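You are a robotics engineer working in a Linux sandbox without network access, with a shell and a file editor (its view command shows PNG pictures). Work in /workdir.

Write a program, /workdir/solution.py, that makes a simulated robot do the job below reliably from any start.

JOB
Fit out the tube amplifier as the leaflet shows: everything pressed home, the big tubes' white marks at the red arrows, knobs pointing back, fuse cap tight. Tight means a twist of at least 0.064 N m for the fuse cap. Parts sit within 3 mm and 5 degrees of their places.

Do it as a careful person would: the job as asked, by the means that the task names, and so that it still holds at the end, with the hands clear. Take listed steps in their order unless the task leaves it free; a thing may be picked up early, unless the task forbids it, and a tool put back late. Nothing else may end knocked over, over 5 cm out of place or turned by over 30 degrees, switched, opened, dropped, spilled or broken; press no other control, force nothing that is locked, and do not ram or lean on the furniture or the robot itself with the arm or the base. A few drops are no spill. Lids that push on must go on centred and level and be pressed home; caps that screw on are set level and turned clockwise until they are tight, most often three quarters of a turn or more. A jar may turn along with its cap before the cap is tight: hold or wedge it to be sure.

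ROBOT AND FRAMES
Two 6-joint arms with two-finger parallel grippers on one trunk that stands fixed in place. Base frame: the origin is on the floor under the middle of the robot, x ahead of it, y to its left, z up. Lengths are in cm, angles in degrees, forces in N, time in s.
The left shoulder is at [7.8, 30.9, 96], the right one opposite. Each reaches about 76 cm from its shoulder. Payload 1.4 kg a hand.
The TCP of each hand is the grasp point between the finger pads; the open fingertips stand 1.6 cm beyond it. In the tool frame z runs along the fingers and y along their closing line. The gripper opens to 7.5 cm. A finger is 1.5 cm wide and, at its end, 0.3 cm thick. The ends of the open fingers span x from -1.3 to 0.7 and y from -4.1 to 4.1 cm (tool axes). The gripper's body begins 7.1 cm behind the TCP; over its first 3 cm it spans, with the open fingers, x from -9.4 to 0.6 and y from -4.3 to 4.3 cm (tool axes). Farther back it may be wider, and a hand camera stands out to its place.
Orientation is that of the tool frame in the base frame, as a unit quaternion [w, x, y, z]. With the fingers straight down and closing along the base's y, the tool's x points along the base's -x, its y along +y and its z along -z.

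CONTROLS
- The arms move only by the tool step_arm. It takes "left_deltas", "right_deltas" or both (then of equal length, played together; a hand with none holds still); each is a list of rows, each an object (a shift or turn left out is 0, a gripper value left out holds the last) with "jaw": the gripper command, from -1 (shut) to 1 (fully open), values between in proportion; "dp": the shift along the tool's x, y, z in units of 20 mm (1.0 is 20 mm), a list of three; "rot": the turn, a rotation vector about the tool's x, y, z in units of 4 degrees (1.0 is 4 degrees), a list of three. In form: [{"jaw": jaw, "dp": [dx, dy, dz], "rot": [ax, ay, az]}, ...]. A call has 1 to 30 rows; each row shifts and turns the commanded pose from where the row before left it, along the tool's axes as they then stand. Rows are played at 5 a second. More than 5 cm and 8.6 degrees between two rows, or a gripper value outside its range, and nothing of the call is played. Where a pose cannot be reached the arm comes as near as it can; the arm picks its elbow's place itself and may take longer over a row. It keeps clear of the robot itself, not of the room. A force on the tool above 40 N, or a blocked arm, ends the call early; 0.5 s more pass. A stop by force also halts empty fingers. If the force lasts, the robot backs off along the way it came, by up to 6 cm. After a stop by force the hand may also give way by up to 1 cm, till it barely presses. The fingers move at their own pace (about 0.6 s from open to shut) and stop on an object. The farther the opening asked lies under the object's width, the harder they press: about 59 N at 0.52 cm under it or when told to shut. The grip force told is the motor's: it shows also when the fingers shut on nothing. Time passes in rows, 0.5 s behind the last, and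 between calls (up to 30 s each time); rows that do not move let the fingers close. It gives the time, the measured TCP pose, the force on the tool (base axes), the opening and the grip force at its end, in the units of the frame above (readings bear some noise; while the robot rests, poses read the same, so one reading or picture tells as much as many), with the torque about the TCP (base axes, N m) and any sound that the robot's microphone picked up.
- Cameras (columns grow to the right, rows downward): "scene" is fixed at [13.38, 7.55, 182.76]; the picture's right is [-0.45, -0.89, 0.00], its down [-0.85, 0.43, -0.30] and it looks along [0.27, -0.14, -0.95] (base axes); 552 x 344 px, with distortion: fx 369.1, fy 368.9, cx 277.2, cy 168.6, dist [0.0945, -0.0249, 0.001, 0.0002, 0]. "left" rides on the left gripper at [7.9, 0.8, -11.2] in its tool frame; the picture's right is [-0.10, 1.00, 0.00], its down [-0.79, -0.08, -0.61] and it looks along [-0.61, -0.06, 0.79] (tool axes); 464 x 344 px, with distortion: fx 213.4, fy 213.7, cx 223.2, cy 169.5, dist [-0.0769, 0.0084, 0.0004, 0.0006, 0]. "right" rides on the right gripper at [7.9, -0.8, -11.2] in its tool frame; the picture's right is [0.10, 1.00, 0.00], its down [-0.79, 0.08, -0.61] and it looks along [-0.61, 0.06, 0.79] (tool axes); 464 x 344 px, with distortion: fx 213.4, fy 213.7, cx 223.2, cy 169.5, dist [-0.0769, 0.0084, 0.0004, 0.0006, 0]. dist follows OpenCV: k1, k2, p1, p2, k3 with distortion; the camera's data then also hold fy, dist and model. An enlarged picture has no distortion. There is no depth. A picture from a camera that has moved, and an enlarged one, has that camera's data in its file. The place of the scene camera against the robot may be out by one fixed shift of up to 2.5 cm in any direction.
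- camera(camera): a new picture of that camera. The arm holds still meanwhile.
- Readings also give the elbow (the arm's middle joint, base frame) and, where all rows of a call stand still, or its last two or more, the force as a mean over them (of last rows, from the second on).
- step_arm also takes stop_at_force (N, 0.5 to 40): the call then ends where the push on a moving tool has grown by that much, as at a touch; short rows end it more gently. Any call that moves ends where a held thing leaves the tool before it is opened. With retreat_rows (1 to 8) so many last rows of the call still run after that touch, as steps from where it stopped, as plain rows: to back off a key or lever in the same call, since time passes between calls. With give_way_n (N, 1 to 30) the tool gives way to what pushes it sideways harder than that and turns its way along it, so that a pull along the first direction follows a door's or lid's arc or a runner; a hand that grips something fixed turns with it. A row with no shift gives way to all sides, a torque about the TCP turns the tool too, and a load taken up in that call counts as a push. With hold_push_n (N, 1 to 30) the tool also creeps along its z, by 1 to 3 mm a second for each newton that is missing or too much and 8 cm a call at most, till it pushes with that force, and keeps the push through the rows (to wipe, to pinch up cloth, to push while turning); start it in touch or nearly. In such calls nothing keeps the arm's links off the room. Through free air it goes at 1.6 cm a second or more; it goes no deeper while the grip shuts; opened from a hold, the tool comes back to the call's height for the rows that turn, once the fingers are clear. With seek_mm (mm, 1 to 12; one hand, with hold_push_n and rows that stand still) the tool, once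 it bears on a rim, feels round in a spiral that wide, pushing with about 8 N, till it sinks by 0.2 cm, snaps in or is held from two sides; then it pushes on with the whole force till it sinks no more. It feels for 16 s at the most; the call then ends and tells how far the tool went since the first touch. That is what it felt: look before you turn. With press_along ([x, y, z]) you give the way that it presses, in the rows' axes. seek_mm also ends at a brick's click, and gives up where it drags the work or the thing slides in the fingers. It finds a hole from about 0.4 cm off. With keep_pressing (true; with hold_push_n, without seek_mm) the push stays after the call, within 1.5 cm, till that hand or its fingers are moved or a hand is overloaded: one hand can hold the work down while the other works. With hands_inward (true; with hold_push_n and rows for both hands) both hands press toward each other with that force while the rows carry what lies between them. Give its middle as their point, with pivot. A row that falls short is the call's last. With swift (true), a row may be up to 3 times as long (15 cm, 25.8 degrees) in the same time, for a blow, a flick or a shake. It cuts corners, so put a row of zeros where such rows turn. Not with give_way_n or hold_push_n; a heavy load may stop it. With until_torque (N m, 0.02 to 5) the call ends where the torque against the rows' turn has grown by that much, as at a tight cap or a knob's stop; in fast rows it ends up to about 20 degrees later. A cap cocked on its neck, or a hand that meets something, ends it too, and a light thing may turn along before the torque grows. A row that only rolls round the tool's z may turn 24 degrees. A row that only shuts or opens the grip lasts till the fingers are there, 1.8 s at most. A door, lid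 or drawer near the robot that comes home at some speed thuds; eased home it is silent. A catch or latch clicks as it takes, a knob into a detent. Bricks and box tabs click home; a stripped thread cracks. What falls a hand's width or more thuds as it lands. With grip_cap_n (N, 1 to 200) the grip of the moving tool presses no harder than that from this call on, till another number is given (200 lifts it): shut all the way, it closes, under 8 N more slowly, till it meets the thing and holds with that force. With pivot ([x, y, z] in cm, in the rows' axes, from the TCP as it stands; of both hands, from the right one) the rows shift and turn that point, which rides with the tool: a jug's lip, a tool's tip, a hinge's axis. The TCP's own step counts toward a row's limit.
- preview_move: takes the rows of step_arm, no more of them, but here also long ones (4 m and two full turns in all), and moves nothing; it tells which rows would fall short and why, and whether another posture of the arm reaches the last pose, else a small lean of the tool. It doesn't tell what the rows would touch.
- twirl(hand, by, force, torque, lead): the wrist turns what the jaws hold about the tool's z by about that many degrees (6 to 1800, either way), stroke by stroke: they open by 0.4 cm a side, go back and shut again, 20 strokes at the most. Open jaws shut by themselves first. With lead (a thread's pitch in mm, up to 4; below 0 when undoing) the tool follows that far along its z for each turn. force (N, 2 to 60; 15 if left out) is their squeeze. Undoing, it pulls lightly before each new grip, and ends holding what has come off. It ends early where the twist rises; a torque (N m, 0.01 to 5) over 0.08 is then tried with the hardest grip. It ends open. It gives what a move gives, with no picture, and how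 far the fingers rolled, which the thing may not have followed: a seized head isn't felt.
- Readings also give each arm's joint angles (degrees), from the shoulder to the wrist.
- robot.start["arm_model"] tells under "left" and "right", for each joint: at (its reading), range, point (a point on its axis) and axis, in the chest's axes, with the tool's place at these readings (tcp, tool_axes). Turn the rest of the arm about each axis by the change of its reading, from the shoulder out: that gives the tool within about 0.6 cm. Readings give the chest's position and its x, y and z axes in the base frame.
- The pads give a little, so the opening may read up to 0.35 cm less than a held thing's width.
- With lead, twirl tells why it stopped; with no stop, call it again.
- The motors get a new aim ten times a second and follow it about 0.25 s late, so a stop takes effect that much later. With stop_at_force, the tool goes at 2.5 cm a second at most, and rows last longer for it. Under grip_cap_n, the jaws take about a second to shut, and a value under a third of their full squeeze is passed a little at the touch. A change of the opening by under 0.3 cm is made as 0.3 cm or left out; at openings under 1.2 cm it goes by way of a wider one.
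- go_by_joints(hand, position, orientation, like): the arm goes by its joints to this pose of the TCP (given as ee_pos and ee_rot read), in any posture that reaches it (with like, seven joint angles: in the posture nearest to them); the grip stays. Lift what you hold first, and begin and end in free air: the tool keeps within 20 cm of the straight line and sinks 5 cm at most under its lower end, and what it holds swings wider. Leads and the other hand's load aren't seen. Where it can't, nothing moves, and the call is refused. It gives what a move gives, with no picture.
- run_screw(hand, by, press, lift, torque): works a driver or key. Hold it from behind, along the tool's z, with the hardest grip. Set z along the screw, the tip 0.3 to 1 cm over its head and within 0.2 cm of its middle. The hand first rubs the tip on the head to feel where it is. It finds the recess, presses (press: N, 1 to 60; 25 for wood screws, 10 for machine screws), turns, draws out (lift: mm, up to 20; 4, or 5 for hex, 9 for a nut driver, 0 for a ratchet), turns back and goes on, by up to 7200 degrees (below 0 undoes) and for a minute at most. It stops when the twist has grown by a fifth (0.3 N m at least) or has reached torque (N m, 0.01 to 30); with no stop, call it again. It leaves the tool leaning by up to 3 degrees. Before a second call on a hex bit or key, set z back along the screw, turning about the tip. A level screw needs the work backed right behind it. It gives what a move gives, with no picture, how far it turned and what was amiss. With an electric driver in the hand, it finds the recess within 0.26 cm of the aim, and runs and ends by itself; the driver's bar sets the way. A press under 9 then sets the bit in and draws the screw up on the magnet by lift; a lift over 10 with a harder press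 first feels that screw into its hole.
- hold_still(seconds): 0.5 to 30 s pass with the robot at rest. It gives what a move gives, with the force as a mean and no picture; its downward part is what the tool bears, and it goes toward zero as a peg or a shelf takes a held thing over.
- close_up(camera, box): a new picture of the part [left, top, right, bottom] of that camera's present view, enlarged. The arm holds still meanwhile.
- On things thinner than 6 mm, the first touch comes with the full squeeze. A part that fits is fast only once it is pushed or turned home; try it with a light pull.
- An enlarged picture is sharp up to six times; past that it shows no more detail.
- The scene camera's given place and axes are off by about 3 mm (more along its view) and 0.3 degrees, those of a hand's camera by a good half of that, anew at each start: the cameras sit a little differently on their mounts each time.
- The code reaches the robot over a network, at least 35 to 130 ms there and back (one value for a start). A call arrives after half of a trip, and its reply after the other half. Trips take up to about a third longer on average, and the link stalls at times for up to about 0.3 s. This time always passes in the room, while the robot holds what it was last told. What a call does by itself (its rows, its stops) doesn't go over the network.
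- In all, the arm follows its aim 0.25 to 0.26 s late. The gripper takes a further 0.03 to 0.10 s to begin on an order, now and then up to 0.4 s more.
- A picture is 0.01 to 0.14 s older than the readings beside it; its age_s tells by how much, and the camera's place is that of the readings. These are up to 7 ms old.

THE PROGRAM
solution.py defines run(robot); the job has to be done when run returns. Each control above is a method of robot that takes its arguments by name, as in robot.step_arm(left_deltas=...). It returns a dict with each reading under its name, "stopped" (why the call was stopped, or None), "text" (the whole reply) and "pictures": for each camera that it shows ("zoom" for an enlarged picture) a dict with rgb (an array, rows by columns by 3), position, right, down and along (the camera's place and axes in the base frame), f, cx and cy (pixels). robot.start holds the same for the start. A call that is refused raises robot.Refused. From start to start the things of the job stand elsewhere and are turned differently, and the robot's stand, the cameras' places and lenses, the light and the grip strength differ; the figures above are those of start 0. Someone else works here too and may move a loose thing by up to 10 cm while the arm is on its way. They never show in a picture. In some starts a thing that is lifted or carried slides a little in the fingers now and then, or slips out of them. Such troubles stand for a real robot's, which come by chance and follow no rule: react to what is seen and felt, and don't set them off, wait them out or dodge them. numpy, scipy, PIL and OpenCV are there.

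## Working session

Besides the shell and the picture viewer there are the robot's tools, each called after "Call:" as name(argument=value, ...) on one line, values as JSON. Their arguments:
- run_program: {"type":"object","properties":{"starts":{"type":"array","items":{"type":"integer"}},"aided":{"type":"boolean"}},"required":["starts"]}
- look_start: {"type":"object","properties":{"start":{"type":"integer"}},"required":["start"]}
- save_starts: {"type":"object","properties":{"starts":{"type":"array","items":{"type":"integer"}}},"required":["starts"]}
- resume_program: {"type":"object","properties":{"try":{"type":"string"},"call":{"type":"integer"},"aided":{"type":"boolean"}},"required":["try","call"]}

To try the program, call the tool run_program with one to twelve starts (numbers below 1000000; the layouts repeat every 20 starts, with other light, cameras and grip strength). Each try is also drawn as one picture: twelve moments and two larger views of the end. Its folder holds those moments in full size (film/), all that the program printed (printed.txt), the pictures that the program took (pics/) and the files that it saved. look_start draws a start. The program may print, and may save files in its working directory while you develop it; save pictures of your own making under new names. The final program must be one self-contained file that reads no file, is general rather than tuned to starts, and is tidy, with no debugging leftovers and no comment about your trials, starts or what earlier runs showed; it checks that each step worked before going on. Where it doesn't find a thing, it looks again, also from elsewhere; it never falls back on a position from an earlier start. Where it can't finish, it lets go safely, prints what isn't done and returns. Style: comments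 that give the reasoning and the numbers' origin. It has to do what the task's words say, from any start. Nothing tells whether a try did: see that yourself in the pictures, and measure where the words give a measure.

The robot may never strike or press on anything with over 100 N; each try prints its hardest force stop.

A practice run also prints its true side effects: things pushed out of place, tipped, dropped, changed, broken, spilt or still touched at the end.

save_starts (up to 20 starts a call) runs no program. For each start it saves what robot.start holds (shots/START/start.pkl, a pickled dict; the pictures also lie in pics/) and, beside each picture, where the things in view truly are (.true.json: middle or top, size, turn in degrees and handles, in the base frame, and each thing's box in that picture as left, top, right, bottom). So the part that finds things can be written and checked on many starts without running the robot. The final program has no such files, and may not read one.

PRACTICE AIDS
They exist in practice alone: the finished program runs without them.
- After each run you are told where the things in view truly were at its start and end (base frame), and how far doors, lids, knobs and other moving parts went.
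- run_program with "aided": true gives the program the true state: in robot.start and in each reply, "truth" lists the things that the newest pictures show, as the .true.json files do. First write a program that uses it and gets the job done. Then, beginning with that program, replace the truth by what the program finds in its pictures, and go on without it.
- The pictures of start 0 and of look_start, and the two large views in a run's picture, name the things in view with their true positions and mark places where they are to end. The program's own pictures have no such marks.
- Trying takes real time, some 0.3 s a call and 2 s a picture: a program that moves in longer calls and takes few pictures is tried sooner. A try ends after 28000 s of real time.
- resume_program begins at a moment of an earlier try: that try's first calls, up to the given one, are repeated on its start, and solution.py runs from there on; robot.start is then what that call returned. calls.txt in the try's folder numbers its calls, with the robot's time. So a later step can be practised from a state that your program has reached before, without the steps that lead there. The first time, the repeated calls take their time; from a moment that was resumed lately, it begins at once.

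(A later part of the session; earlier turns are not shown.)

```bash
cd /workdir; cat src/g_job*
```

```text
# ------------------------------------------------------------------ knowing where the parts are

STANDING = spreads(0.3, 0.15, 1.0, 8)       # how widely a standing part is looked for


class Part:
    """One part, with its pose in the kit's frame and that pose's covariance."""

    def __init__(self, kind, T):
        self.kind, self.pose = kind, T
        self.covariance = spreads(0.3, 0.06, 0.5, 6)
        self.marked = False         # whether the pose's x is known to point to the mark
        self.place = None           # the socket, holder or shaft that it has been put on
        self.fast = False           # whether it has snapped home there, or is screwed tight

    def post(self):
        x, y, z = self.pose[:3, 3]
        return x, y, self.kind.radius, z, z + self.kind.length

    def yaw(self):
        return yaw_of(self.pose)

    def distance(self, other):
        return np.linalg.norm((self.pose - other.pose)[:2, 3])


def hull(kind, T, low=0.0, high=None, margin=0.0):
    """Points round a part's outside, from one height to another."""
    high = kind.length if high is None else high
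    angle = np.arange(8) * np.pi / 4
    ring = (kind.radius + margin) * np.stack([np.cos(angle), np.sin(angle), 0 * angle], 1)
    return apply(T, np.vstack([ring + z * UP for z in np.linspace(low - margin, high + margin, int(high - low) + 2)]))


@dataclass
class Sighting:
    pose: np.ndarray
    covariance: np.ndarray
    marked: bool            # whether the mark was read
    fit: Fit                # how well the part's edges, the mark's apart, agree with the pictures


def measure(kind, guess, shots, view, search, marks):
    """Looks for a part round a guess, as widely as the covariance search says, and for its mark if asked to.

    Gives a Sighting, or None if it isn't there.
    """
    zero, model = np.zeros(6), part_model(kind, guess, view)
    near = fit_edges(shots, model, zero, zero, np.linalg.inv(search), (10, 5, 3))
    far = locate_edges(shots, model, zero, search, 45)
    fit = far if far.beats(near) else near
    if fit.share < 0.55 or fit.hits < 18:
        return None
    found, sight, information = moved(guess, fit.x), unit(guess[:3, 3] - view.eye), fit.information
    degrees = find_mark(kind, found, shots[-1], view) if marks and kind.mark is not None else None
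    if degrees is not None:
        found = found @ pose(turn_z(degrees))
        marked = fit_edges(shots, part_model(kind, found, view, True), zero, zero, np.linalg.inv(search), (8, 5, 3))
        found, information = moved(found, marked.x), marked.information
    # The parts are not quite round, so their size gives the distance only to 1.2 mm; the thin fuse's to 3.5 mm.
    covariance = np.linalg.inv(information) + spreads(0.025, 0.025, 0.6, 0.6)
    covariance[:3, :3] += (0.35 if kind is FUSE else 0.12) ** 2 * np.outer(sight, sight)
    return Sighting(found, covariance, degrees is not None, fit)


def slid_pose(kind, guess, tool, shot, view):
    """The pose that best fits a held part, which may have slid from the guess between the pads and swung about them.

    A part's rims look alike, so one search would settle on the wrong one: each starts from another height, down
    to where the fingertips would lose its top.
    """
    x, y, z = tool[:3, :3].T
    search = spreads(0.06, 0.06, 1, 1)
    search[:3, :3] += 0.3 ** 2 * (np.outer(x, x) + np.outer(z, z))
    swing = np.radians(7) * np.r_[np.cross(y, (guess - tool)[:3, 3]), y]
    search += np.outer(swing, swing)
    starts = [lifted(guess, -drop) for drop in np.arange(-0.6, kind.length - FITTINGS[kind].grip + 1, 0.6)]
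    fits = [(locate_edges([shot], part_model(kind, T, view), np.zeros(6), search, 45), T) for T in starts]
    fit, T = max(fits, key=lambda entry: entry[0].hits)
    return moved(T, fit.x)


def blend(T, covariance, found, noise):
    """A pose and its covariance after a measurement, and how many spreads that lay from what was expected."""
    step, precision = gap(found, T), np.linalg.inv(covariance + noise)
    gain = covariance @ precision
    return moved(T, gain @ step), covariance - gain @ covariance, np.sqrt(step @ precision @ step)


class Hold:
    """A part in a hand, with its pose in the tool frame."""

    def __init__(self, arm, part, tilt, end):
        self.arm, self.part = arm, part
        self.origin, self.facing = part.pose, arm.facing()      # where it was taken, and with which yaw of the hand
        self.tilt, self.end = tilt, end         # the hand's tilt, and the yaw that the part is to end with
        self.slid = False
        self.returning = False                  # whether it is on its way back to where it stood
        self.inside = self.expected = self.taken = inverse(arm.tool()) @ part.pose
        # Closing shifts the part along the closing line and stands it parallel to the pads.
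        self.covariance = np.diag(np.r_[0.05, 0.25, 0.05, np.radians([1.5, 1.0, 1.5])] ** 2)

    def pose(self):
        return self.arm.tool() @ self.inside

    def foot(self):
        return self.pose()[:3, 3]

    def shift(self):
        """How far the foot has moved against the fingers since they closed."""
        return np.linalg.norm((self.inside - self.taken)[:3, 3])

    def to_stand(self):
        """The pose in the tool frame that is to be stood upright. A cap or knob that is put back rights itself,
        so the arm needn't make up for its swing."""
        squat = self.returning and self.part.kind in (CAP, KNOB)
        return pose((self.taken if squat else self.inside)[:3, :3], self.inside[:3, 3])

    def tool(self, xy, z, lean=(0, 0, 0)):
        """The tool's pose that stands the part with its foot here, upright or leaning by a rotation vector."""
        tool = pose(turn(lean) @ turn_z(self.end), (*xy, z)) @ inverse(self.to_stand())
        if self.slid and self.arm.ease(tool) < 10:
            raise Trouble(f"the {self.part.kind.name} has slid too far in the fingers for the arm to make up for it")
        return tool

    def update(self, found, noise):
        """Views from the same hand share their errors, so only the newest is blended with what the grasp told."""
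        tool = self.arm.tool()
        inward = np.kron(np.eye(2), tool[:3, :3].T)
        found, noise = inverse(tool) @ found, inward @ noise @ inward.T
        self.inside, _, surprise = blend(self.expected, self.covariance, found, noise)
        if surprise > 4.5:
            self.expected, self.covariance, _ = blend(self.expected, 400 * self.covariance, found, noise)
            self.inside, self.slid = self.expected, True


# ------------------------------------------------------------------ the job

@dataclass
class Fitting:
    """How one kind is held and put in; heights were found by touch, in the kit's frame."""
    grip: float             # the TCP's height over the foot
    back: float             # how far the TCP stays short of the axis, where only the fingertips reach the part
    width: float            # what the gripper reads on it
    rim: float              # the foot's height where it meets its place
    home: float             # and where it is home
    yaw: float = None       # where its mark has to point
    short: float = 0.0      # how far over home it is let go, where the fingertips can't follow it all the way


FITTINGS = {OUTPUT: Fitting(4.56, 0.0, 3.0, 1.45, 0.1, 180.0), RECTIFIER: Fitting(4.56, 0.0, 3.0, 1.45, 0.1, 180.0),
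            DRIVER: Fitting(3.56, 0.0, 1.94, 0.9, 0.2), SHIELD: Fitting(4.26, 0.0, 2.44, 5.3, 0.0),
            FUSE: Fitting(3.61, 0.4, 0.48, 2.22, 0.0, short=0.45), CAP: Fitting(2.35, 0.3, 1.96, 2.2, 1.45),
            KNOB: Fitting(2.45, 0.4, 2.0, 1.3, 0.27, 0.0)}
# The leaflet's steps. Within each, the places farthest from the working hand come first.
STEPS = ([(OUTPUT, xy) for xy in OUTPUT_SOCKETS] + [(RECTIFIER, RECTIFIER_SOCKET)]
         + [(DRIVER, xy) for xy in DRIVER_SOCKETS] + [(SHIELD, xy) for xy in DRIVER_SOCKETS]
         + [(FUSE, FUSE_HOLDER), (CAP, FUSE_HOLDER)] + [(KNOB, xy) for xy in SHAFTS])
# Where the left hand looks over its end of the mat from: place, yaw, tilt. The right hand mirrors these.
LOOKOUTS = [((-13, 20, 15), 0, 10), ((-13, 27, 11), 0, 5), ((-10, 16, 11), 50, 5), ((-9, 33, 11), -55, 5)]
EDGE_LOOKOUTS = [((-20, 27, 11), 0, 0), ((-20, 7, 11), 0, 0)]     # for what has fallen toward the table's edge
PAD = (-0.1, 0.0, 0.7)      # the middle of the finger pads in the tool frame
HEADROOM = 2.6      # under a carried part until it has been looked at: 0.6 for the arm's error, the rest for a slide


def grasp(part, yaw, tilt):
    fitting = FITTINGS[part.kind]
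    return pose(hand_rotation(yaw, tilt), part.pose[:3, 3] + fitting.grip * UP - fitting.back * turn_z(yaw)[:, 0])


def hover_height(kind):
    """How far over the grasp the fingertips are clear of the part's top."""
    return max(4.0, kind.length - FITTINGS[kind].grip + 2.4)


class Job:
    def __init__(self, robot):
        self.robot, self.parts, self.hold, self.faults = robot, [], None, []
        self.arms, self.working = [Arm(robot, side) for side in ("left", "right")], None
        self.last = None        # the latest hold on a standing part, also when it is over

    def find_kit(self):
        """By the scene camera; by each hand's own where an arm hides the kit from it, or it stands too far off."""
        shot = Shot(self.robot.start["pictures"]["scene"])
        camera = find_kit(shot, 0.3)
        for arm in self.arms:
            if camera is None:
                arm.find_kit()
                self.park(arm)
            else:       # the scene camera's place is up to 2.5 cm out
                arm.calibration.place(shot.told @ inverse(camera), 1.2, 0.6, 0.3)

    def posts(self, but=None):
        held = self.hold and self.hold.part
        return [part.post() for part in self.parts if part is not but and part is not held]

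    def loose(self, kind):
        return [part for part in self.parts if part.kind is kind and part.place is None]

    def missing(self):
        kinds = [kind for kind, _ in STEPS]
        return [kind for kind in FITTINGS if sum(part.kind is kind for part in self.parts) < kinds.count(kind)]

    # -- getting about

    def go(self, arm, tool, opening=None):
        if self.working not in (None, arm):
            self.park(self.working)
        self.working = arm
        way = route(arm, tool, self.posts(), hull(self.hold.part.kind, self.hold.inside) if self.hold else ())
        if way is None:
            raise Trouble("there is no free way")
        arm.travel(way, opening=opening)

    def park(self, arm):
        """Takes a hand back in front of its shoulder, well over the table."""
        self.go(arm, inverse(arm.calibration.kit) @ arm.mirrored((27, 42, 99), 0, 20))
        self.working = None

    # -- looking

    def look(self, arm):
        """Checks the arm's calibration against the kit; gives the pictures, or None if the kit wasn't made out."""
        shots, posts = arm.pictures(), self.posts()
        if self.hold:
            x, y, z = self.hold.foot()
            posts.append((x, y, self.hold.part.kind.radius, z, z + self.hold.part.kind.length))
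        landmarks = []
        if self.hold and self.hold.part.kind is SHIELD:     # the hand is too high to see much of the kit but its tubes
            for part in self.parts:
                if part.fast:
                    T = pose(None, (*part.place, FITTINGS[part.kind].home))
                    view = View(arm.camera(), [post for post in posts if post != part.post()], arm.covered)
                    edges = part_edges(part.kind, apply(inverse(T), view.eye), 0.3).placed(T)
                    landmarks.append(edges[view.sees(edges.points)])
        return shots if arm.locate(shots, posts, landmarks) else None

    def close_ups(self, arm, kind, T):
        """The whole part, and for a long one its lower end too, where the mark and the sharpest edges are."""
        heights = (kind.length, 3.6) if kind.length > 7 else (kind.length,)
        return [arm.close_up(hull(kind, T, 0, height, 0.35)) for height in heights]

    def inspect(self, arm, part):
        """Measures a standing part anew; False if it isn't where it was."""
        view = View(arm.camera(), self.posts(part), arm.covered)
        # Glare bends a knob's bar by up to 5 degrees in views flatter than 37 degrees.
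        marks = part.kind is not KNOB or unit(part.pose[:3, 3] - view.eye)[2] < -0.6
        seen = measure(part.kind, part.pose, self.close_ups(arm, part.kind, part.pose), view, STANDING, marks)
        if seen is None:
            return False
        if seen.marked and not part.marked:
            part.pose, part.marked = part.pose @ pose(turn_z(yaw_of(seen.pose) - part.yaw())), True
        prior = part.covariance + spreads(0.03, 0.02, 0.1, 0.1)
        T, covariance, surprise = blend(part.pose, prior, seen.pose, seen.covariance)
        if surprise > 4.5:      # it has been nudged or turned
            prior = spreads(1.0, 0.08, 0.7, 40 if seen.marked else 1)
            T, covariance, _ = blend(part.pose, prior, seen.pose, seen.covariance)
        part.pose, part.covariance = T, covariance
        return True

    def bar(self, arm, knob):
        """Where a knob's bar points as seen from between the fingers, or NaN; good only to compare like views."""
        view = View(arm.camera(), self.posts(knob), arm.covered)
        seen = measure(KNOB, knob.pose, self.close_ups(arm, KNOB, knob.pose), view, STANDING, True)
        return yaw_of(seen.pose) if seen and seen.marked else np.nan

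    def recheck(self, arm, shots, parts):
        """Measures those of the parts that are in good view, and forgets any that is gone."""
        for part in parts:
            view = View(arm.camera(), self.posts(part), arm.covered)
            in_picture = shots[0].holds(shots[0].pixels(apply(view.inward, hull(part.kind, part.pose)))).all()
            near = np.linalg.norm(part.pose[:3, 3] - view.eye) < 38
            if in_picture and near and in_sight(part.kind, part.pose, view) > 0.65 and not self.inspect(arm, part):
                self.parts.remove(part)

    def search(self, arm, shots):
        """Finds parts that aren't known yet, in the view from where the arm stands."""
        view = View(arm.camera(), self.posts(), arm.covered)
        mat, ranked = mat_colour(shots[0], view), []
        precision = np.linalg.inv(spreads(0.15, 0.1, 0.7, 4))
        for shot in shots[1:] + [arm.picture(box) for box in CORNERS]:
            for score, kind, T in candidates(shot, view, self.missing()):
                # Tubes and fuse can hardly stand anywhere but in their stands.
                score += 0.0 if kind.stand is None else 0.25 if within(T[:2, 3], STANDS[kind.stand], -0.5) else -0.25
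                score -= 0.1 * off_colour(kind, T, shot, view, mat)
                if score > 0.35 and in_sight(kind, T, view) > 0.55:
                    fit = fit_edges([shot], part_model(kind, T, view), np.zeros(6), np.zeros(6), precision, (5, 3))
< truncated lines 290-539 >
...p(0, 40 if turned < 1400 else None)
            if abs(arm.opening - width) > 0.3:
                break
            part.pose = pose(None, (*part.place, max(FITTINGS[CAP].home, part.pose[2, 3] - 0.1 * (first - last) / 360)))
            swing(last)
            turned, tight = turned + first - last, tight + 1 if arm.moment[2] > 0.125 else 0
            arm.grip(width + 1.4)
        part.fast = tight == 2
        arm.grip(width + 1.4)
        arm.rise(hover_height(CAP))

    def lower(self):
        """Lets the part down into its place as far as it goes without force. One that binds is shaken free, since
        under a hard push it would come loose all at once and strike home."""
        hold, arm, fitting = self.hold, self.hold.arm, FITTINGS[self.hold.part.kind]
        for _ in range(4):
            arm.send(arm.line(hold.tool(hold.foot()[:2], fitting.home + fitting.short), 0.5))
            if hold.foot()[2] < fitting.home + fitting.short + 1.2:
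                return
            arm.relax()
            arm.send(arm.shake([arm.q + arm.strain(-3 * UP, hold.inside[:3, 3])] * 9, [1.0] * 8 + [0]))
            arm.relax()

    def press(self):
        """Presses until the part snaps home. The fits take up to 25 N; beyond 30 N the part slides in the fingers."""
        hold, arm = self.hold, self.hold.arm
        rest = arm.commanded_angles()
        for force in (10, 18):
            if "snap" in arm.sounds or arm.aim(rest + arm.strain(-force * UP, hold.inside[:3, 3])):
                break
            # These pushes bend the arm by 0.6 cm at most; if it gives farther, the part isn't in its place.
            miss = hold.foot() - (*hold.part.place, FITTINGS[hold.part.kind].home)
            if "snap" not in arm.sounds and max(np.linalg.norm(miss[:2]), -miss[2]) > 1.3:
                hold.part.place = None
                raise Trouble(f"the {hold.part.kind.name} has missed its place")
        if "snap" not in arm.sounds:
            arm.bear_down((20, 26, 30, 30))
        for each in self.arms:
            each.calibration.nudged()

    def release(self):
        """Takes the load off, opens the fingers a little and lifts them off the part."""
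        hold, arm, part = self.hold, self.hold.arm, self.hold.part
        arm.relax()
        part.fast = part.fast or "snap" in arm.sounds
        part.pose, part.covariance, self.hold = hold.pose(), spreads(0.3, 0.3, 2, 4), None
        if part.place:
            z = FITTINGS[part.kind].home if part.fast or part.kind is FUSE else part.pose[2, 3]
            part.pose = pose(turn_z(part.yaw()), (*part.place, z))
        else:
            part.pose = pose(turn_z(part.yaw()), (*part.pose[:2, 3], hold.origin[2, 3]))
        arm.grip(FITTINGS[part.kind].width + 0.8)
        arm.rise(hover_height(part.kind))

    def set_down(self, yaw):
        """Stands the held part where it was taken from, turned as near to this yaw as the hand has room for."""
        hold, arm, stand = self.hold, self.hold.arm, STANDS.get(self.hold.part.kind.stand)
        *xy, z = hold.origin[:3, 3]
        hold.returning = True
        ends = [end for end in yaw + np.array([0, -20, 20, -40, 40, -60, 60])
                if self.stance(arm, pose(turn_z(end), (*xy, z)) @ inverse(hold.to_stand()), HEADROOM,
                               arm.opening + 0.8, self.posts()) > -np.inf]
        hold.end = ends[0] if ends else yaw
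        if stand and within(np.array(xy), stand, 0):    # a big tube's spigot goes 4.3 mm in before its pins have to
            self.enter(xy, stand[5] - 0.43 * (hold.part.kind in BIG_TUBES))
        else:
            self.go(arm, hold.tool(xy, z + HEADROOM))
            with suppress(Trouble):     # on the open mat it needn't be placed to the millimetre
                self.watch()
        arm.send(arm.line(hold.tool(xy, z - 0.1), 0.3))
        if hold.foot()[2] > z + 0.5:
            raise Trouble(f"the {hold.part.kind.name} won't stand where it stood")
        self.release()

    def turn_round(self, part):
        """Turns a part where it stands, when its mark can't be seen or the hand couldn't bring it to point right."""
        arm = self.nearest_arms(part)[0]
        first, last, tilt = self.sweep(arm, part, (25, 35, 45), 90)
        if part.marked and wrap(FITTINGS[part.kind].yaw - part.yaw()) > 0:
            first, last = last, first
        self.take(arm, part, first, tilt, part.yaw())
        self.set_down(part.yaw() + last - first)
        self.look(arm)
        self.inspect(arm, part)

    def find_fallen(self, arm, kind):
        """The pose that best fits such a part lying on its side. True ones reach 0.75 from one lookout or another."""
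        found = [(0.7, None)]
        for lookout in LOOKOUTS + EDGE_LOOKOUTS:
            self.go(arm, arm.mirrored(*lookout), FULL_OPENING)
            shots = self.look(arm) or arm.pictures()
            view = View(arm.camera(), self.posts(), arm.covered)
            for place, yaw in fallen_candidates(shots[0], view, kind):
                guesses = fallen_guesses(kind, place, yaw, view)
                found.append(fallen_pose(kind, guesses, arm.close_up(hull(kind, guesses[0], margin=0.8)), view))
        return max(found, key=lambda entry: entry[0])[1]

    def pick_up(self, arm, kind, T):
        """Takes a lying part from above, the hand facing its foot, at about the height that it is always held at."""
        fitting = FITTINGS[kind]

        def way():
            yaw = np.degrees(np.arctan2(-T[1, 2], -T[0, 2]))
            for height, tilt in product(np.array([0.8, 0, -0.8]) + min(fitting.grip + 0.5, kind.length - 2.5), (50, 40, 30, 20)):
                point = apply(T, height * UP)
                point[2] = max(point[2], support(point) + 2.1)      # the fingertips reach 1.75 cm below the TCP
                tool = pose(hand_rotation(yaw, tilt), point)
                if self.stance(arm, tool, 4, fitting.width + 1.0, self.posts()) > 0:
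                    return tool
            raise Trouble(f"the {kind.name} lies where the fingers can't get at it")

        for _ in range(2):
            self.go(arm, lifted(way(), 4), fitting.width + 1.0)
            self.look(arm)
            view = View(arm.camera(), self.posts(), arm.covered)
            share, T = fallen_pose(kind, [T], arm.close_up(hull(kind, T, margin=0.8)), view)
            if share < 0.5:
                raise Trouble(f"the {kind.name} doesn't lie where it seemed to")
        arm.glide(way())
        arm.settle(way(), rows=8)
        arm.grip(0)
        if abs(arm.opening - fitting.width) > 0.3:
            raise Trouble(f"the fingers didn't close squarely on the {kind.name}")
        arm.holding = arm.opening
        self.parts.append(Part(kind, T))
        self.hold = Hold(arm, self.parts[-1], self.last.tilt, 0)
        arm.rise(4, 0.6)

    def swing_up(self):
        """Swings a lying part upright in the fingers, since the wrist hasn't the room to turn it that far.

        Under a light grip its foot is leant on the chassis's front, and the hand goes over it in an arc until the
        part lies flat on that wall. Aiming 1.5 cm too far makes the soft arm push with about 3 N.
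        """
        hold, arm, kind = self.hold, self.hold.arm, self.hold.part.kind
        grip = apply(inverse(hold.inside), PAD)[2]
        pivot, first = apply(hold.inside, grip * UP), np.arcsin(-hold.inside[2, 2])

        def tool(t):
            slope = np.interp(t, [0.25, 0.7], [first, np.pi / 2])
            R = hand_rotation(0, np.interp(t, [0.5, 0.7, 1], [0, 15, hold.tilt]))
            reach = grip * np.cos(slope) + kind.radius * np.sin(slope) ** 2
            x = CHASSIS[0] - reach + np.interp(t, [0, 0.25], [-1.5, 1.8])
            z = np.interp(t, [0.25, 0.5, 0.7], [grip * np.sin(first) - 3.6, grip - 2.3, 0.8])
            return pose(R, (x, 5 * arm.outward, z) - R @ pivot)

        self.go(arm, tool(0))
        self.look(arm)
        arm.grip(0, 1)
        arm.send(arm.follow(tool, 40))
        upright = pose(None, (CHASSIS[0] - kind.radius, *apply(arm.tool(), pivot)[1:] - [0, grip]))
        hold.inside = hold.expected = hold.taken = inverse(arm.tool()) @ upright
        hold.covariance = np.diag(np.r_[0.3, 0.1, 0.3, np.radians([2, 6, 2])] ** 2)
        arm.grip(0)
        arm.holding = arm.opening
        arm.glide(moved(arm.tool(), np.array([-1.5, 0, 1, 0, 0, 0])), 0.5)

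    def rescue(self):
        """Stands the part that was last in hand where it was taken from, if it has fallen and lies on its side."""
        last, kind = self.last, self.last.part.kind
        T = self.find_fallen(last.arm, kind)
        if T is None:
            raise Trouble(f"the {kind.name} has fallen and isn't to be seen")
        self.pick_up(last.arm, kind, T)
        self.swing_up()
        self.hold.origin = last.origin
        self.watch()
        self.set_down(yaw_of(self.hold.pose()) + last.facing - last.arm.facing())

    def examine(self, arm, part):
        """Measures a part on its place; also from above and from the sides, until it and a knob's bar are made out."""
        others = [lifted(grasp(part, yaw, tilt), up)
                  for yaw, tilt, up in ((arm.facing(), 40, 7), (-35, 30, 6), (35, 30, 6))]
        seen, part.marked = False, part.kind is not KNOB and part.marked
        for tool in [None] + others:
            if tool is not None:
                if self.stance(arm, tool, 0, arm.opening, self.posts()) < 1:
                    continue
                self.go(arm, tool)
            self.look(arm)
            seen |= self.inspect(arm, part)
            if seen and (part.marked or part.kind is not KNOB):
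                return
        if not seen and not part.fast:
            self.parts.remove(part)
            raise Trouble(f"the {part.kind.name} isn't in its place")

    def aim_knob(self):
        """For a knob that has slid in the fingers. It locks as it snaps home, so it is let go on its shaft first,
        looked at from above and taken again, until it points right."""
        arm, part, yaw, tilt = self.hold.arm, self.hold.part, self.hold.arm.facing(), self.hold.tilt
        for _ in range(3):
            arm.glide(self.hold.tool(part.place, min(self.hold.foot()[2], FITTINGS[KNOB].home + 0.45)))
            self.release()
            self.examine(arm, part)
            right = abs(part.yaw() - FITTINGS[KNOB].yaw) < 2.5
            self.take(arm, part, yaw, tilt, FITTINGS[KNOB].yaw)
            if right or part.fast:
                return

    def check(self, arm, part):
        """Whether a part that has been let go sits as it should; 3 mm and 5 degrees are allowed."""
        fitting = FITTINGS[part.kind]
        self.examine(arm, part)
        if not (part.fast or part.kind is FUSE) or part.pose[2, 3] > fitting.home + 0.27:
            part.fast = False
            if part.pose[2, 3] > fitting.rim - 0.2:     # it only stands on the rim, and has to be set in anew
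                part.place = None
            raise Trouble(f"the {part.kind.name} isn't home")
        off = 0.0 if fitting.yaw is None else abs(wrap(part.yaw() - fitting.yaw))
        if off > 4.7:
            self.faults.append(f"the {part.kind.name} at {part.place} points {off:.0f} degrees off")

    def fit(self, kind, place):
        """One step of the leaflet, from wherever an earlier attempt at it has left off."""
        if self.hold and (self.hold.slid or self.hold.returning):       # better stood back and taken afresh
            self.set_down(self.hold.part.yaw())
        if self.hold is None:
            if self.missing():
                self.survey()
            parts = [part for part in self.parts if part.kind is kind and part.place == place] or self.loose(kind)
            choice = self.choose(parts, place)
            if choice is None:
                if parts and kind.mark is not None and parts[0].place is None:
                    self.turn_round(parts[0])
                raise Trouble(f"no {kind.name} could be taken to its place")
            self.take(*choice)
        arm, part = self.hold.arm, self.hold.part
        if part.place is None:
            arm.rise(3.5, 0.6)
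            if kind in BIG_TUBES:       # these are long enough to slide down by more than the room left under them
                self.watch()
            (self.hook_on if kind is CAP else self.enter)(place, FITTINGS[kind].rim)
            part.place = place
        if kind is CAP:
            self.screw()
        else:
            if kind is KNOB and self.hold.slid:
                self.aim_knob()
            if kind in BIG_TUBES:       # the shaking may have rolled it a little, and once home it is locked
                arm.relax()
                self.watch()
            self.lower()
            if kind is not FUSE and not part.fast:      # the fuse just stands in its holder
                if self.hold.shift() > 2.5 and "snap" not in arm.sounds:
                    raise Trouble(f"the {kind.name} is held too high up to be pressed")
                self.press()
            self.release()
        self.check(arm, part)

    def recover(self):
        """Takes the load off the working hand and lifts it clear.

        A part that has slipped out must be found again. One that is in its place is let go there, to be taken afresh.
        """
        arm, hold = self.working, self.hold
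        if arm is None:
            return
        arm.relax()
        if hold and not arm.holding:
            self.parts.remove(hold.part)
            self.hold = None
        elif hold and hold.part.place:
            return self.release()
        elif not hold and arm.opening < FULL_OPENING / 2:
            arm.grip(arm.opening + 0.8)
        arm.rise(2)

    def attempt(self, action, *arguments, times=6):
        """Gives None once the action has worked, else what was last in its way."""
        for _ in range(times):
            try:
                return action(*arguments)
            except (Trouble, self.robot.Refused) as error:
                trouble = error
            with suppress(Trouble, self.robot.Refused):
                self.recover()
        return trouble

    def finish(self):
        if self.hold:
            self.set_down(self.hold.part.yaw())
        if self.working:
            self.park(self.working)


def run(robot):
    job = Job(robot)
    try:
        job.find_kit()
    except (Trouble, robot.Refused) as trouble:
        print(f"Nothing is done: {trouble}.")
        return
    for index, (kind, place) in enumerate(STEPS):
        trouble = job.attempt(job.fit, kind, place)
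        if trouble:
            print(f"Stopped: {trouble}. Not fitted: {', '.join(kind.name for kind, _ in STEPS[index:])}.")
            break
    else:
        print("; ".join(["All parts are home and the fuse cap is tight"] + job.faults) + ".")
    trouble = job.attempt(job.finish, times=3)
    if trouble:
        print(f"The hands are not clear: {trouble}.")
```

```bash
cd /workdir; sed -n 285,545p src/g_job.py
```

```text
                # Tubes and fuse can hardly stand anywhere but in their stands.
                score += 0.0 if kind.stand is None else 0.25 if within(T[:2, 3], STANDS[kind.stand], -0.5) else -0.25
                score -= 0.1 * off_colour(kind, T, shot, view, mat)
                if score > 0.35 and in_sight(kind, T, view) > 0.55:
                    fit = fit_edges([shot], part_model(kind, T, view), np.zeros(6), np.zeros(6), precision, (5, 3))
                    if fit.hits >= 18:
                        ranked.append((score + fit.share, Part(kind, pose(None, T[:3, 3] + fit.x[:3] * [1, 1, 0]))))
        # True parts reach 1.4 to 1.9; look-alikes stay under 1.3 unless they lie on a true part.
        for merit, part in sorted(ranked, key=lambda entry: -entry[0]):
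            apart = all(part.distance(other) > part.kind.radius + other.kind.radius for other in self.parts)
            if merit > 1.38 and part.kind in self.missing() and apart:
                view = View(view.camera, self.posts(), arm.covered)
                if in_sight(part.kind, part.pose, view) > 0.5 and self.inspect(arm, part):
                    self.parts.append(part)

    def survey_from(self, arm, lookout):
        self.go(arm, arm.mirrored(*lookout), FULL_OPENING)
        shots = self.look(arm)
        if shots is None:
            return
        self.recheck(arm, shots, [part for part in self.parts if part.place is None])
        if self.missing():
            self.search(arm, shots)

    def survey(self):
        """Looks over both ends of the mat, from more sides while a part is missing."""
        arms = self.arms[::-1] if self.working in (None, self.arms[1]) else self.arms
        for lookouts in (LOOKOUTS[:2], LOOKOUTS[2:]):
            for arm in arms:
                for lookout in lookouts:
                    self.survey_from(arm, lookout)
                if not self.missing():
                    return
            arms = arms[::-1]

    def watch(self):
        """Checks the arm's calibration and how the part lies in the fingers."""
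        hold, arm, kind = self.hold, self.hold.arm, self.hold.part.kind
        shots = self.look(arm) or [arm.picture(MIDDLE)]
        view, guesses = View(arm.camera(), self.posts()), [hold.pose()]
        other = slid_pose(kind, arm.tool() @ hold.taken, arm.tool(), shots[-1], view)
        if np.linalg.norm(np.cross((other - hold.pose())[:3, 3], unit(hold.foot() - view.eye))) > 0.25:
            guesses.append(other)
        best, search = None, spreads(0.3, 0.3, 3, 6)
        for guess in guesses:
            seen = measure(kind, guess, self.close_ups(arm, kind, guess), view, search, kind is not KNOB)
            if seen and (best is None or seen.fit.beats(best.fit)):
                best = seen
        if best:
            hold.update(best.pose, best.covariance)
        elif kind is not FUSE:      # little shows of the fuse, and the grasp alone places it well enough
            hold.returning |= kind is CAP       # it has swung in the fingertips by more than is searched
            raise Trouble(f"the {kind.name} can't be made out in the fingers")

    # -- planning

    def stance(self, arm, tool, up, opening, posts):
        """How good a pose is for the hand to come down to from up cm above: room round it and ease of the joints."""
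        facing, place = (arm.calibration.kit @ tool)[:2, 2:].T
        if unit(facing) @ unit(place - arm.chain.points[0, :2]) < -0.3:     # the fingers would point at the shoulder
            return -np.inf
        room = clearance(apply(tool, hand_points(opening)), posts)
        if room < 0.35:
            return -np.inf
        degrees = arm.ease(tool)
        degrees = min(degrees, arm.ease(lifted(tool, up))) if degrees > 14 else degrees
        return min(room, 1.3) + min(degrees, 50) / 100 if degrees > 14 else -np.inf

    def plans(self, arm, part, place):
        """(merit, yaw, tilt, the part's yaw at its place) for the ways to take a part there with this arm."""
        kind, fitting = part.kind, FITTINGS[part.kind]
        posts, up = self.posts(part), hover_height(kind)
        around = [post for post in posts if np.hypot(post[0] - place[0], post[1] - place[1]) > 0.5]
        ends = part.yaw() + np.array([0, -20, 20, -45, 45, -90, 90]) if fitting.yaw is None else [fitting.yaw]
        descent = fitting.rim + HEADROOM - fitting.home
        for tilt in (25, 30, 35, 40, 45, 50):
            for yaw in range(-180, 180, 10):
                tool = grasp(part, yaw, tilt)
                taking = self.stance(arm, tool, up, fitting.width + 1.3, posts)
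                if taking == -np.inf:
                    continue
                sight = in_sight(kind, part.pose, View(lifted(tool, up) @ arm.calibration.camera_mount(), posts))
                for end in ends:
                    seated = pose(turn_z(end - part.yaw()), (*place, fitting.home + fitting.short))
                    there = seated @ pose(None, -part.pose[:3, 3]) @ tool
                    putting = self.stance(arm, there, descent, fitting.width + 0.7, around)
                    if putting > -np.inf:
                        cost = abs(tilt - 35) / 100 + abs(wrap(end - part.yaw())) / 60 * (fitting.yaw is None)
                        merit = min(taking, putting) + 0.2 * max(taking, putting) + min(sight, 0.75) - cost
                        yield merit, yaw, tilt, end
                        if end == part.yaw():
                            break

    def nearest_arms(self, part):
        def from_shoulder(arm):
            return np.linalg.norm((arm.calibration.kit @ part.pose)[:3, 3] - arm.chain.points[0])
        return sorted(self.arms, key=from_shoulder)

    def choose(self, parts, place):
        """The arm, part and way of holding that suit a place best, or None."""
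        for rank in (0, 1):
            options = []
            for part in parts:
                if part.marked or part.kind.mark is None:
                    arm = self.nearest_arms(part)[rank]
                    options += [(merit, arm, part, *way) for merit, *way in self.plans(arm, part, place)]
            if options:
                return max(options, key=lambda option: option[0])[1:]
        return None

    def sweep(self, arm, part, tilts, most):
        """(first yaw, last yaw, tilt) of the widest clockwise turn, up to most degrees, that a part can be given."""
        posts = [post for post in self.posts(part) if np.hypot(*(post[:2] - part.pose[:2, 3])) > 0.5]
        spans, opening = [], FITTINGS[part.kind].width + 1.4
        for tilt in tilts:
            merits = []
            for yaw in range(-180, 180, 10):
                merit = self.stance(arm, grasp(part, yaw, tilt), hover_height(part.kind), opening, posts)
                merits = (merits + [merit])[-most // 10 - 1:] if merit > 0.7 else []
                if len(merits) > 1:
                    spans.append((len(merits) + min(merits) / 2, yaw, yaw - 10 * (len(merits) - 1), tilt))
        if not spans:
            raise Trouble(f"there is no room to turn the {part.kind.name}")
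        return max(spans)[1:]

    # -- handling

    def take(self, arm, part, yaw, tilt, end):
        """Closes the fingers on a standing part, after a last look at it and its neighbours."""
        fitting, known = FITTINGS[part.kind], len(self.parts)
        self.go(arm, lifted(grasp(part, yaw, tilt), hover_height(part.kind)), fitting.width + 1.3)
        shots = self.look(arm)
        if not self.inspect(arm, part) and part.place is None:
            self.parts.remove(part)
        elif shots:
            self.recheck(arm, shots, [other for other in self.parts
                                      if other is not part and other.place is None and part.distance(other) < 9])
        room = clearance(apply(grasp(part, yaw, tilt), hand_points(arm.opening)), self.posts(part))
        if len(self.parts) < known or room < 0.1:
            raise Trouble("a part isn't where it was")
        arm.glide(grasp(part, yaw, tilt))
        arm.settle(grasp(part, yaw, tilt), rows=8)
        self.look(arm)
        self.inspect(arm, part)
        for _ in range(3):
            if np.linalg.norm(gap(grasp(part, yaw, tilt), arm.tool())[:3]) < 0.15:
                break
            arm.settle(grasp(part, yaw, tilt), rows=10)
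        # A knob rolls if one finger meets it first. Over the light chassis reflections hide its bar, so this is the
        # last chance to see that; a tube's mark stays in sight. Two readings of the bar agree to about 0.7 degrees.
        bar = self.bar(arm, part) if part.kind is KNOB and part.place is None else np.nan
        arm.grip(0)
        rolled = np.isfinite(bar) and abs(wrap(self.bar(arm, part) - bar)) > 1.65
        if rolled or abs(arm.opening - fitting.width) > 0.3:
            part.covariance = spreads(0.3, 0.06, 0.5, 6)
            arm.grip(fitting.width + 1.3)
            arm.rise(hover_height(part.kind))
            raise Trouble(f"the fingers didn't close squarely on the {part.kind.name}")
        arm.holding, arm.sounds = arm.opening, ""
        self.hold = self.last = Hold(arm, part, tilt, end)

    def enter(self, place, rim):
        """Sets the held part into a hole: lands it, and if it stays on the rim, tries where the hole is likeliest."""
        hold, arm, place = self.hold, self.hold.arm, np.array(place)
        self.go(arm, hold.tool(place, rim + HEADROOM))
        self.watch()
        # Pictures place the part to 0.6 mm across the line of sight and 1 mm along it; the chamfers take 1.2 mm.
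        grid = np.stack(np.meshgrid(*[np.linspace(-0.6, 0.6, 41)] * 2, indexing="ij"), -1)
        sight = unit(place - arm.camera()[:2, 3])
        distance = np.hypot(grid @ sight / 0.1, grid @ [-sight[1], sight[0]] / 0.06)
        belief, bias = (1 + distance ** 2 / 4) ** -2.5, np.zeros(2)
        for _ in range(12):
            aim = grid.reshape(-1, 2)[cv2.GaussianBlur(belief, (0, 0), 2.5).argmax()] - bias
            arm.glide(hold.tool(place + aim, rim + 0.6), 0.5)
            arm.settle(hold.tool(place + aim, rim + 0.6))
            self.watch()
            arm.land(hold.tool(place + aim, rim), hold.inside[:3, 3])
            landed = hold.foot()[:2] - place
            if hold.foot()[2] > rim - 0.35:     # a light push lets the chamfer lead it in
                arm.aim(arm.commanded_angles() + arm.strain(-4 * UP, hold.inside[:3, 3]), 2)
            sunk = hold.foot()[2] < rim - 0.35
            if sunk and np.linalg.norm(hold.foot()[:2] - place) < 0.5:
                return
            arm.relax()
            if sunk or np.linalg.norm(landed - aim) > 0.6:
                raise Trouble(f"the {hold.part.kind.name} has come down beside its place")
            belief *= 1 - 0.85 * np.exp(-(np.linalg.norm(grid - landed, axis=2) / 0.12) ** 4)
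            bias += 0.4 * (landed - aim - bias)
        raise Trouble(f"the {hold.part.kind.name} won't go in")

    def hook_on(self, place, rim):
        """Sets the cap on its neck, which has no chamfer and less play than the arm's error.

        The cap goes over the fuse leaning, its far side low. It is eased away until the fuse stops it, and drawn
        back under a light shake: the low side of its bore then catches behind the neck and centres on it.
        """
        hold, arm, place = self.hold, self.hold.arm, np.array(place)
        over = FUSE.length + 0.5
        self.go(arm, hold.tool(place, over + 1.2))
        self.watch()
        away = turn_z(arm.facing())[:, 0]
        across = np.cross(UP, away)
        # It catches from about 2 mm off; along the line of sight the pictures may misplace it by 3 mm.
        for ahead, aside in ((0, 0), (0, 0), (0.2, 0), (-0.2, 0), (0, 0.12), (0, -0.12), (0.35, 0)):
            aim = place + (ahead * away + aside * across)[:2]
            arm.glide(hold.tool(aim, over), 0.5)
            arm.settle(hold.tool(aim, over), rows=8)
            self.watch()
            if hold.slid:       # only the fingertips hold it, so it may swing in them
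                raise Trouble("the fuse cap has shifted in the fingers")
            arm.send(arm.line(hold.tool(aim + 0.2 * away[:2], rim - 0.1, np.radians(12) * across), 0.3))
            if hold.foot()[2] < rim + 0.5:      # else it stands on the fuse
                pushes = np.interp(range(13), [0, 3, 9], [1.5, 1.5, -3.5])
                aims = [arm.q + arm.strain(push * away - 4 * UP, hold.inside[:3, 3]) for push in pushes]
                arm.send(arm.shake(aims, [0.8] * 12 + [0]))
                arm.relax()
                # Only a level push tells whether it has caught: the neck then goes in by 4.5 mm.
                arm.send(arm.line(hold.tool(hold.foot()[:2], rim - 0.45), 0.3, 2))
                arm.send(arm.shake([arm.q + arm.strain(-4 * UP, hold.inside[:3, 3])] * 7, [0.6] * 6 + [0]))
                on = hold.foot()[2] < rim - 0.22
                arm.relax()
                if on:      # a cocked cap sinks nearly as far, but leans by 12 degrees or more
                    self.watch()
                    if hold.pose()[2, 2] > np.cos(np.radians(9)):
                        return
            arm.send(arm.line(lifted(arm.tool(), 1.0), 0.3))
            if hold.foot()[2] < rim + 0.1 and arm.force[2] < -4:        # the thread holds it already
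                arm.relax()
                return
        hold.returning = True       # a fresh grasp has other errors
        raise Trouble("the fuse cap won't go on")

    def screw(self):
        """Turns the cap clockwise, stroke by stroke, until it is tight; it takes three turns of 1 mm each.

        The fingers are the torque limiter: they slip at 0.0053 N m for each newton of grip, so 40 N give 0.2 N m,
        three times what is asked. A cap that still runs reads 0.06 N m at most, all of it the joints' friction;
        a reading over 0.125 at the end of a stroke therefore shows the 0.064 N m. Two in a row are waited for.
        """
        hold, arm, part = self.hold, self.hold.arm, self.hold.part
        width, turned, tight = FITTINGS[CAP].width, 0, 0
        part.pose, part.covariance = pose(None, (*part.place, FITTINGS[CAP].home + 0.3)), spreads(0.3, 0.3, 2, 4)
        first, last, tilt = self.sweep(arm, part, [hold.tilt], 120)
        arm.grip(width + 1.4)
        self.hold = None

        def swing(to):
            start = arm.facing()
            arm.move(arm.follow(lambda t: grasp(part, start + (to - start) * t, tilt), int(abs(to - start) / 5.3) + 3))

        while tight < 2 and turned < 1800:
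            swing(first)
            self.look(arm)
            arm.settle(grasp(part, first, tilt), rows=6)
            arm.grip(0, 40 if turned < 1400 else None)
            if abs(arm.opening - width) > 0.3:
                break
            part.pose = pose(None, (*part.place, max(FITTINGS[CAP].home, part.pose[2, 3] - 0.1 * (first - last) / 360)))
            swing(last)
            turned, tight = turned + first - last, tight + 1 if arm.moment[2] > 0.125 else 0
            arm.grip(width + 1.4)
```

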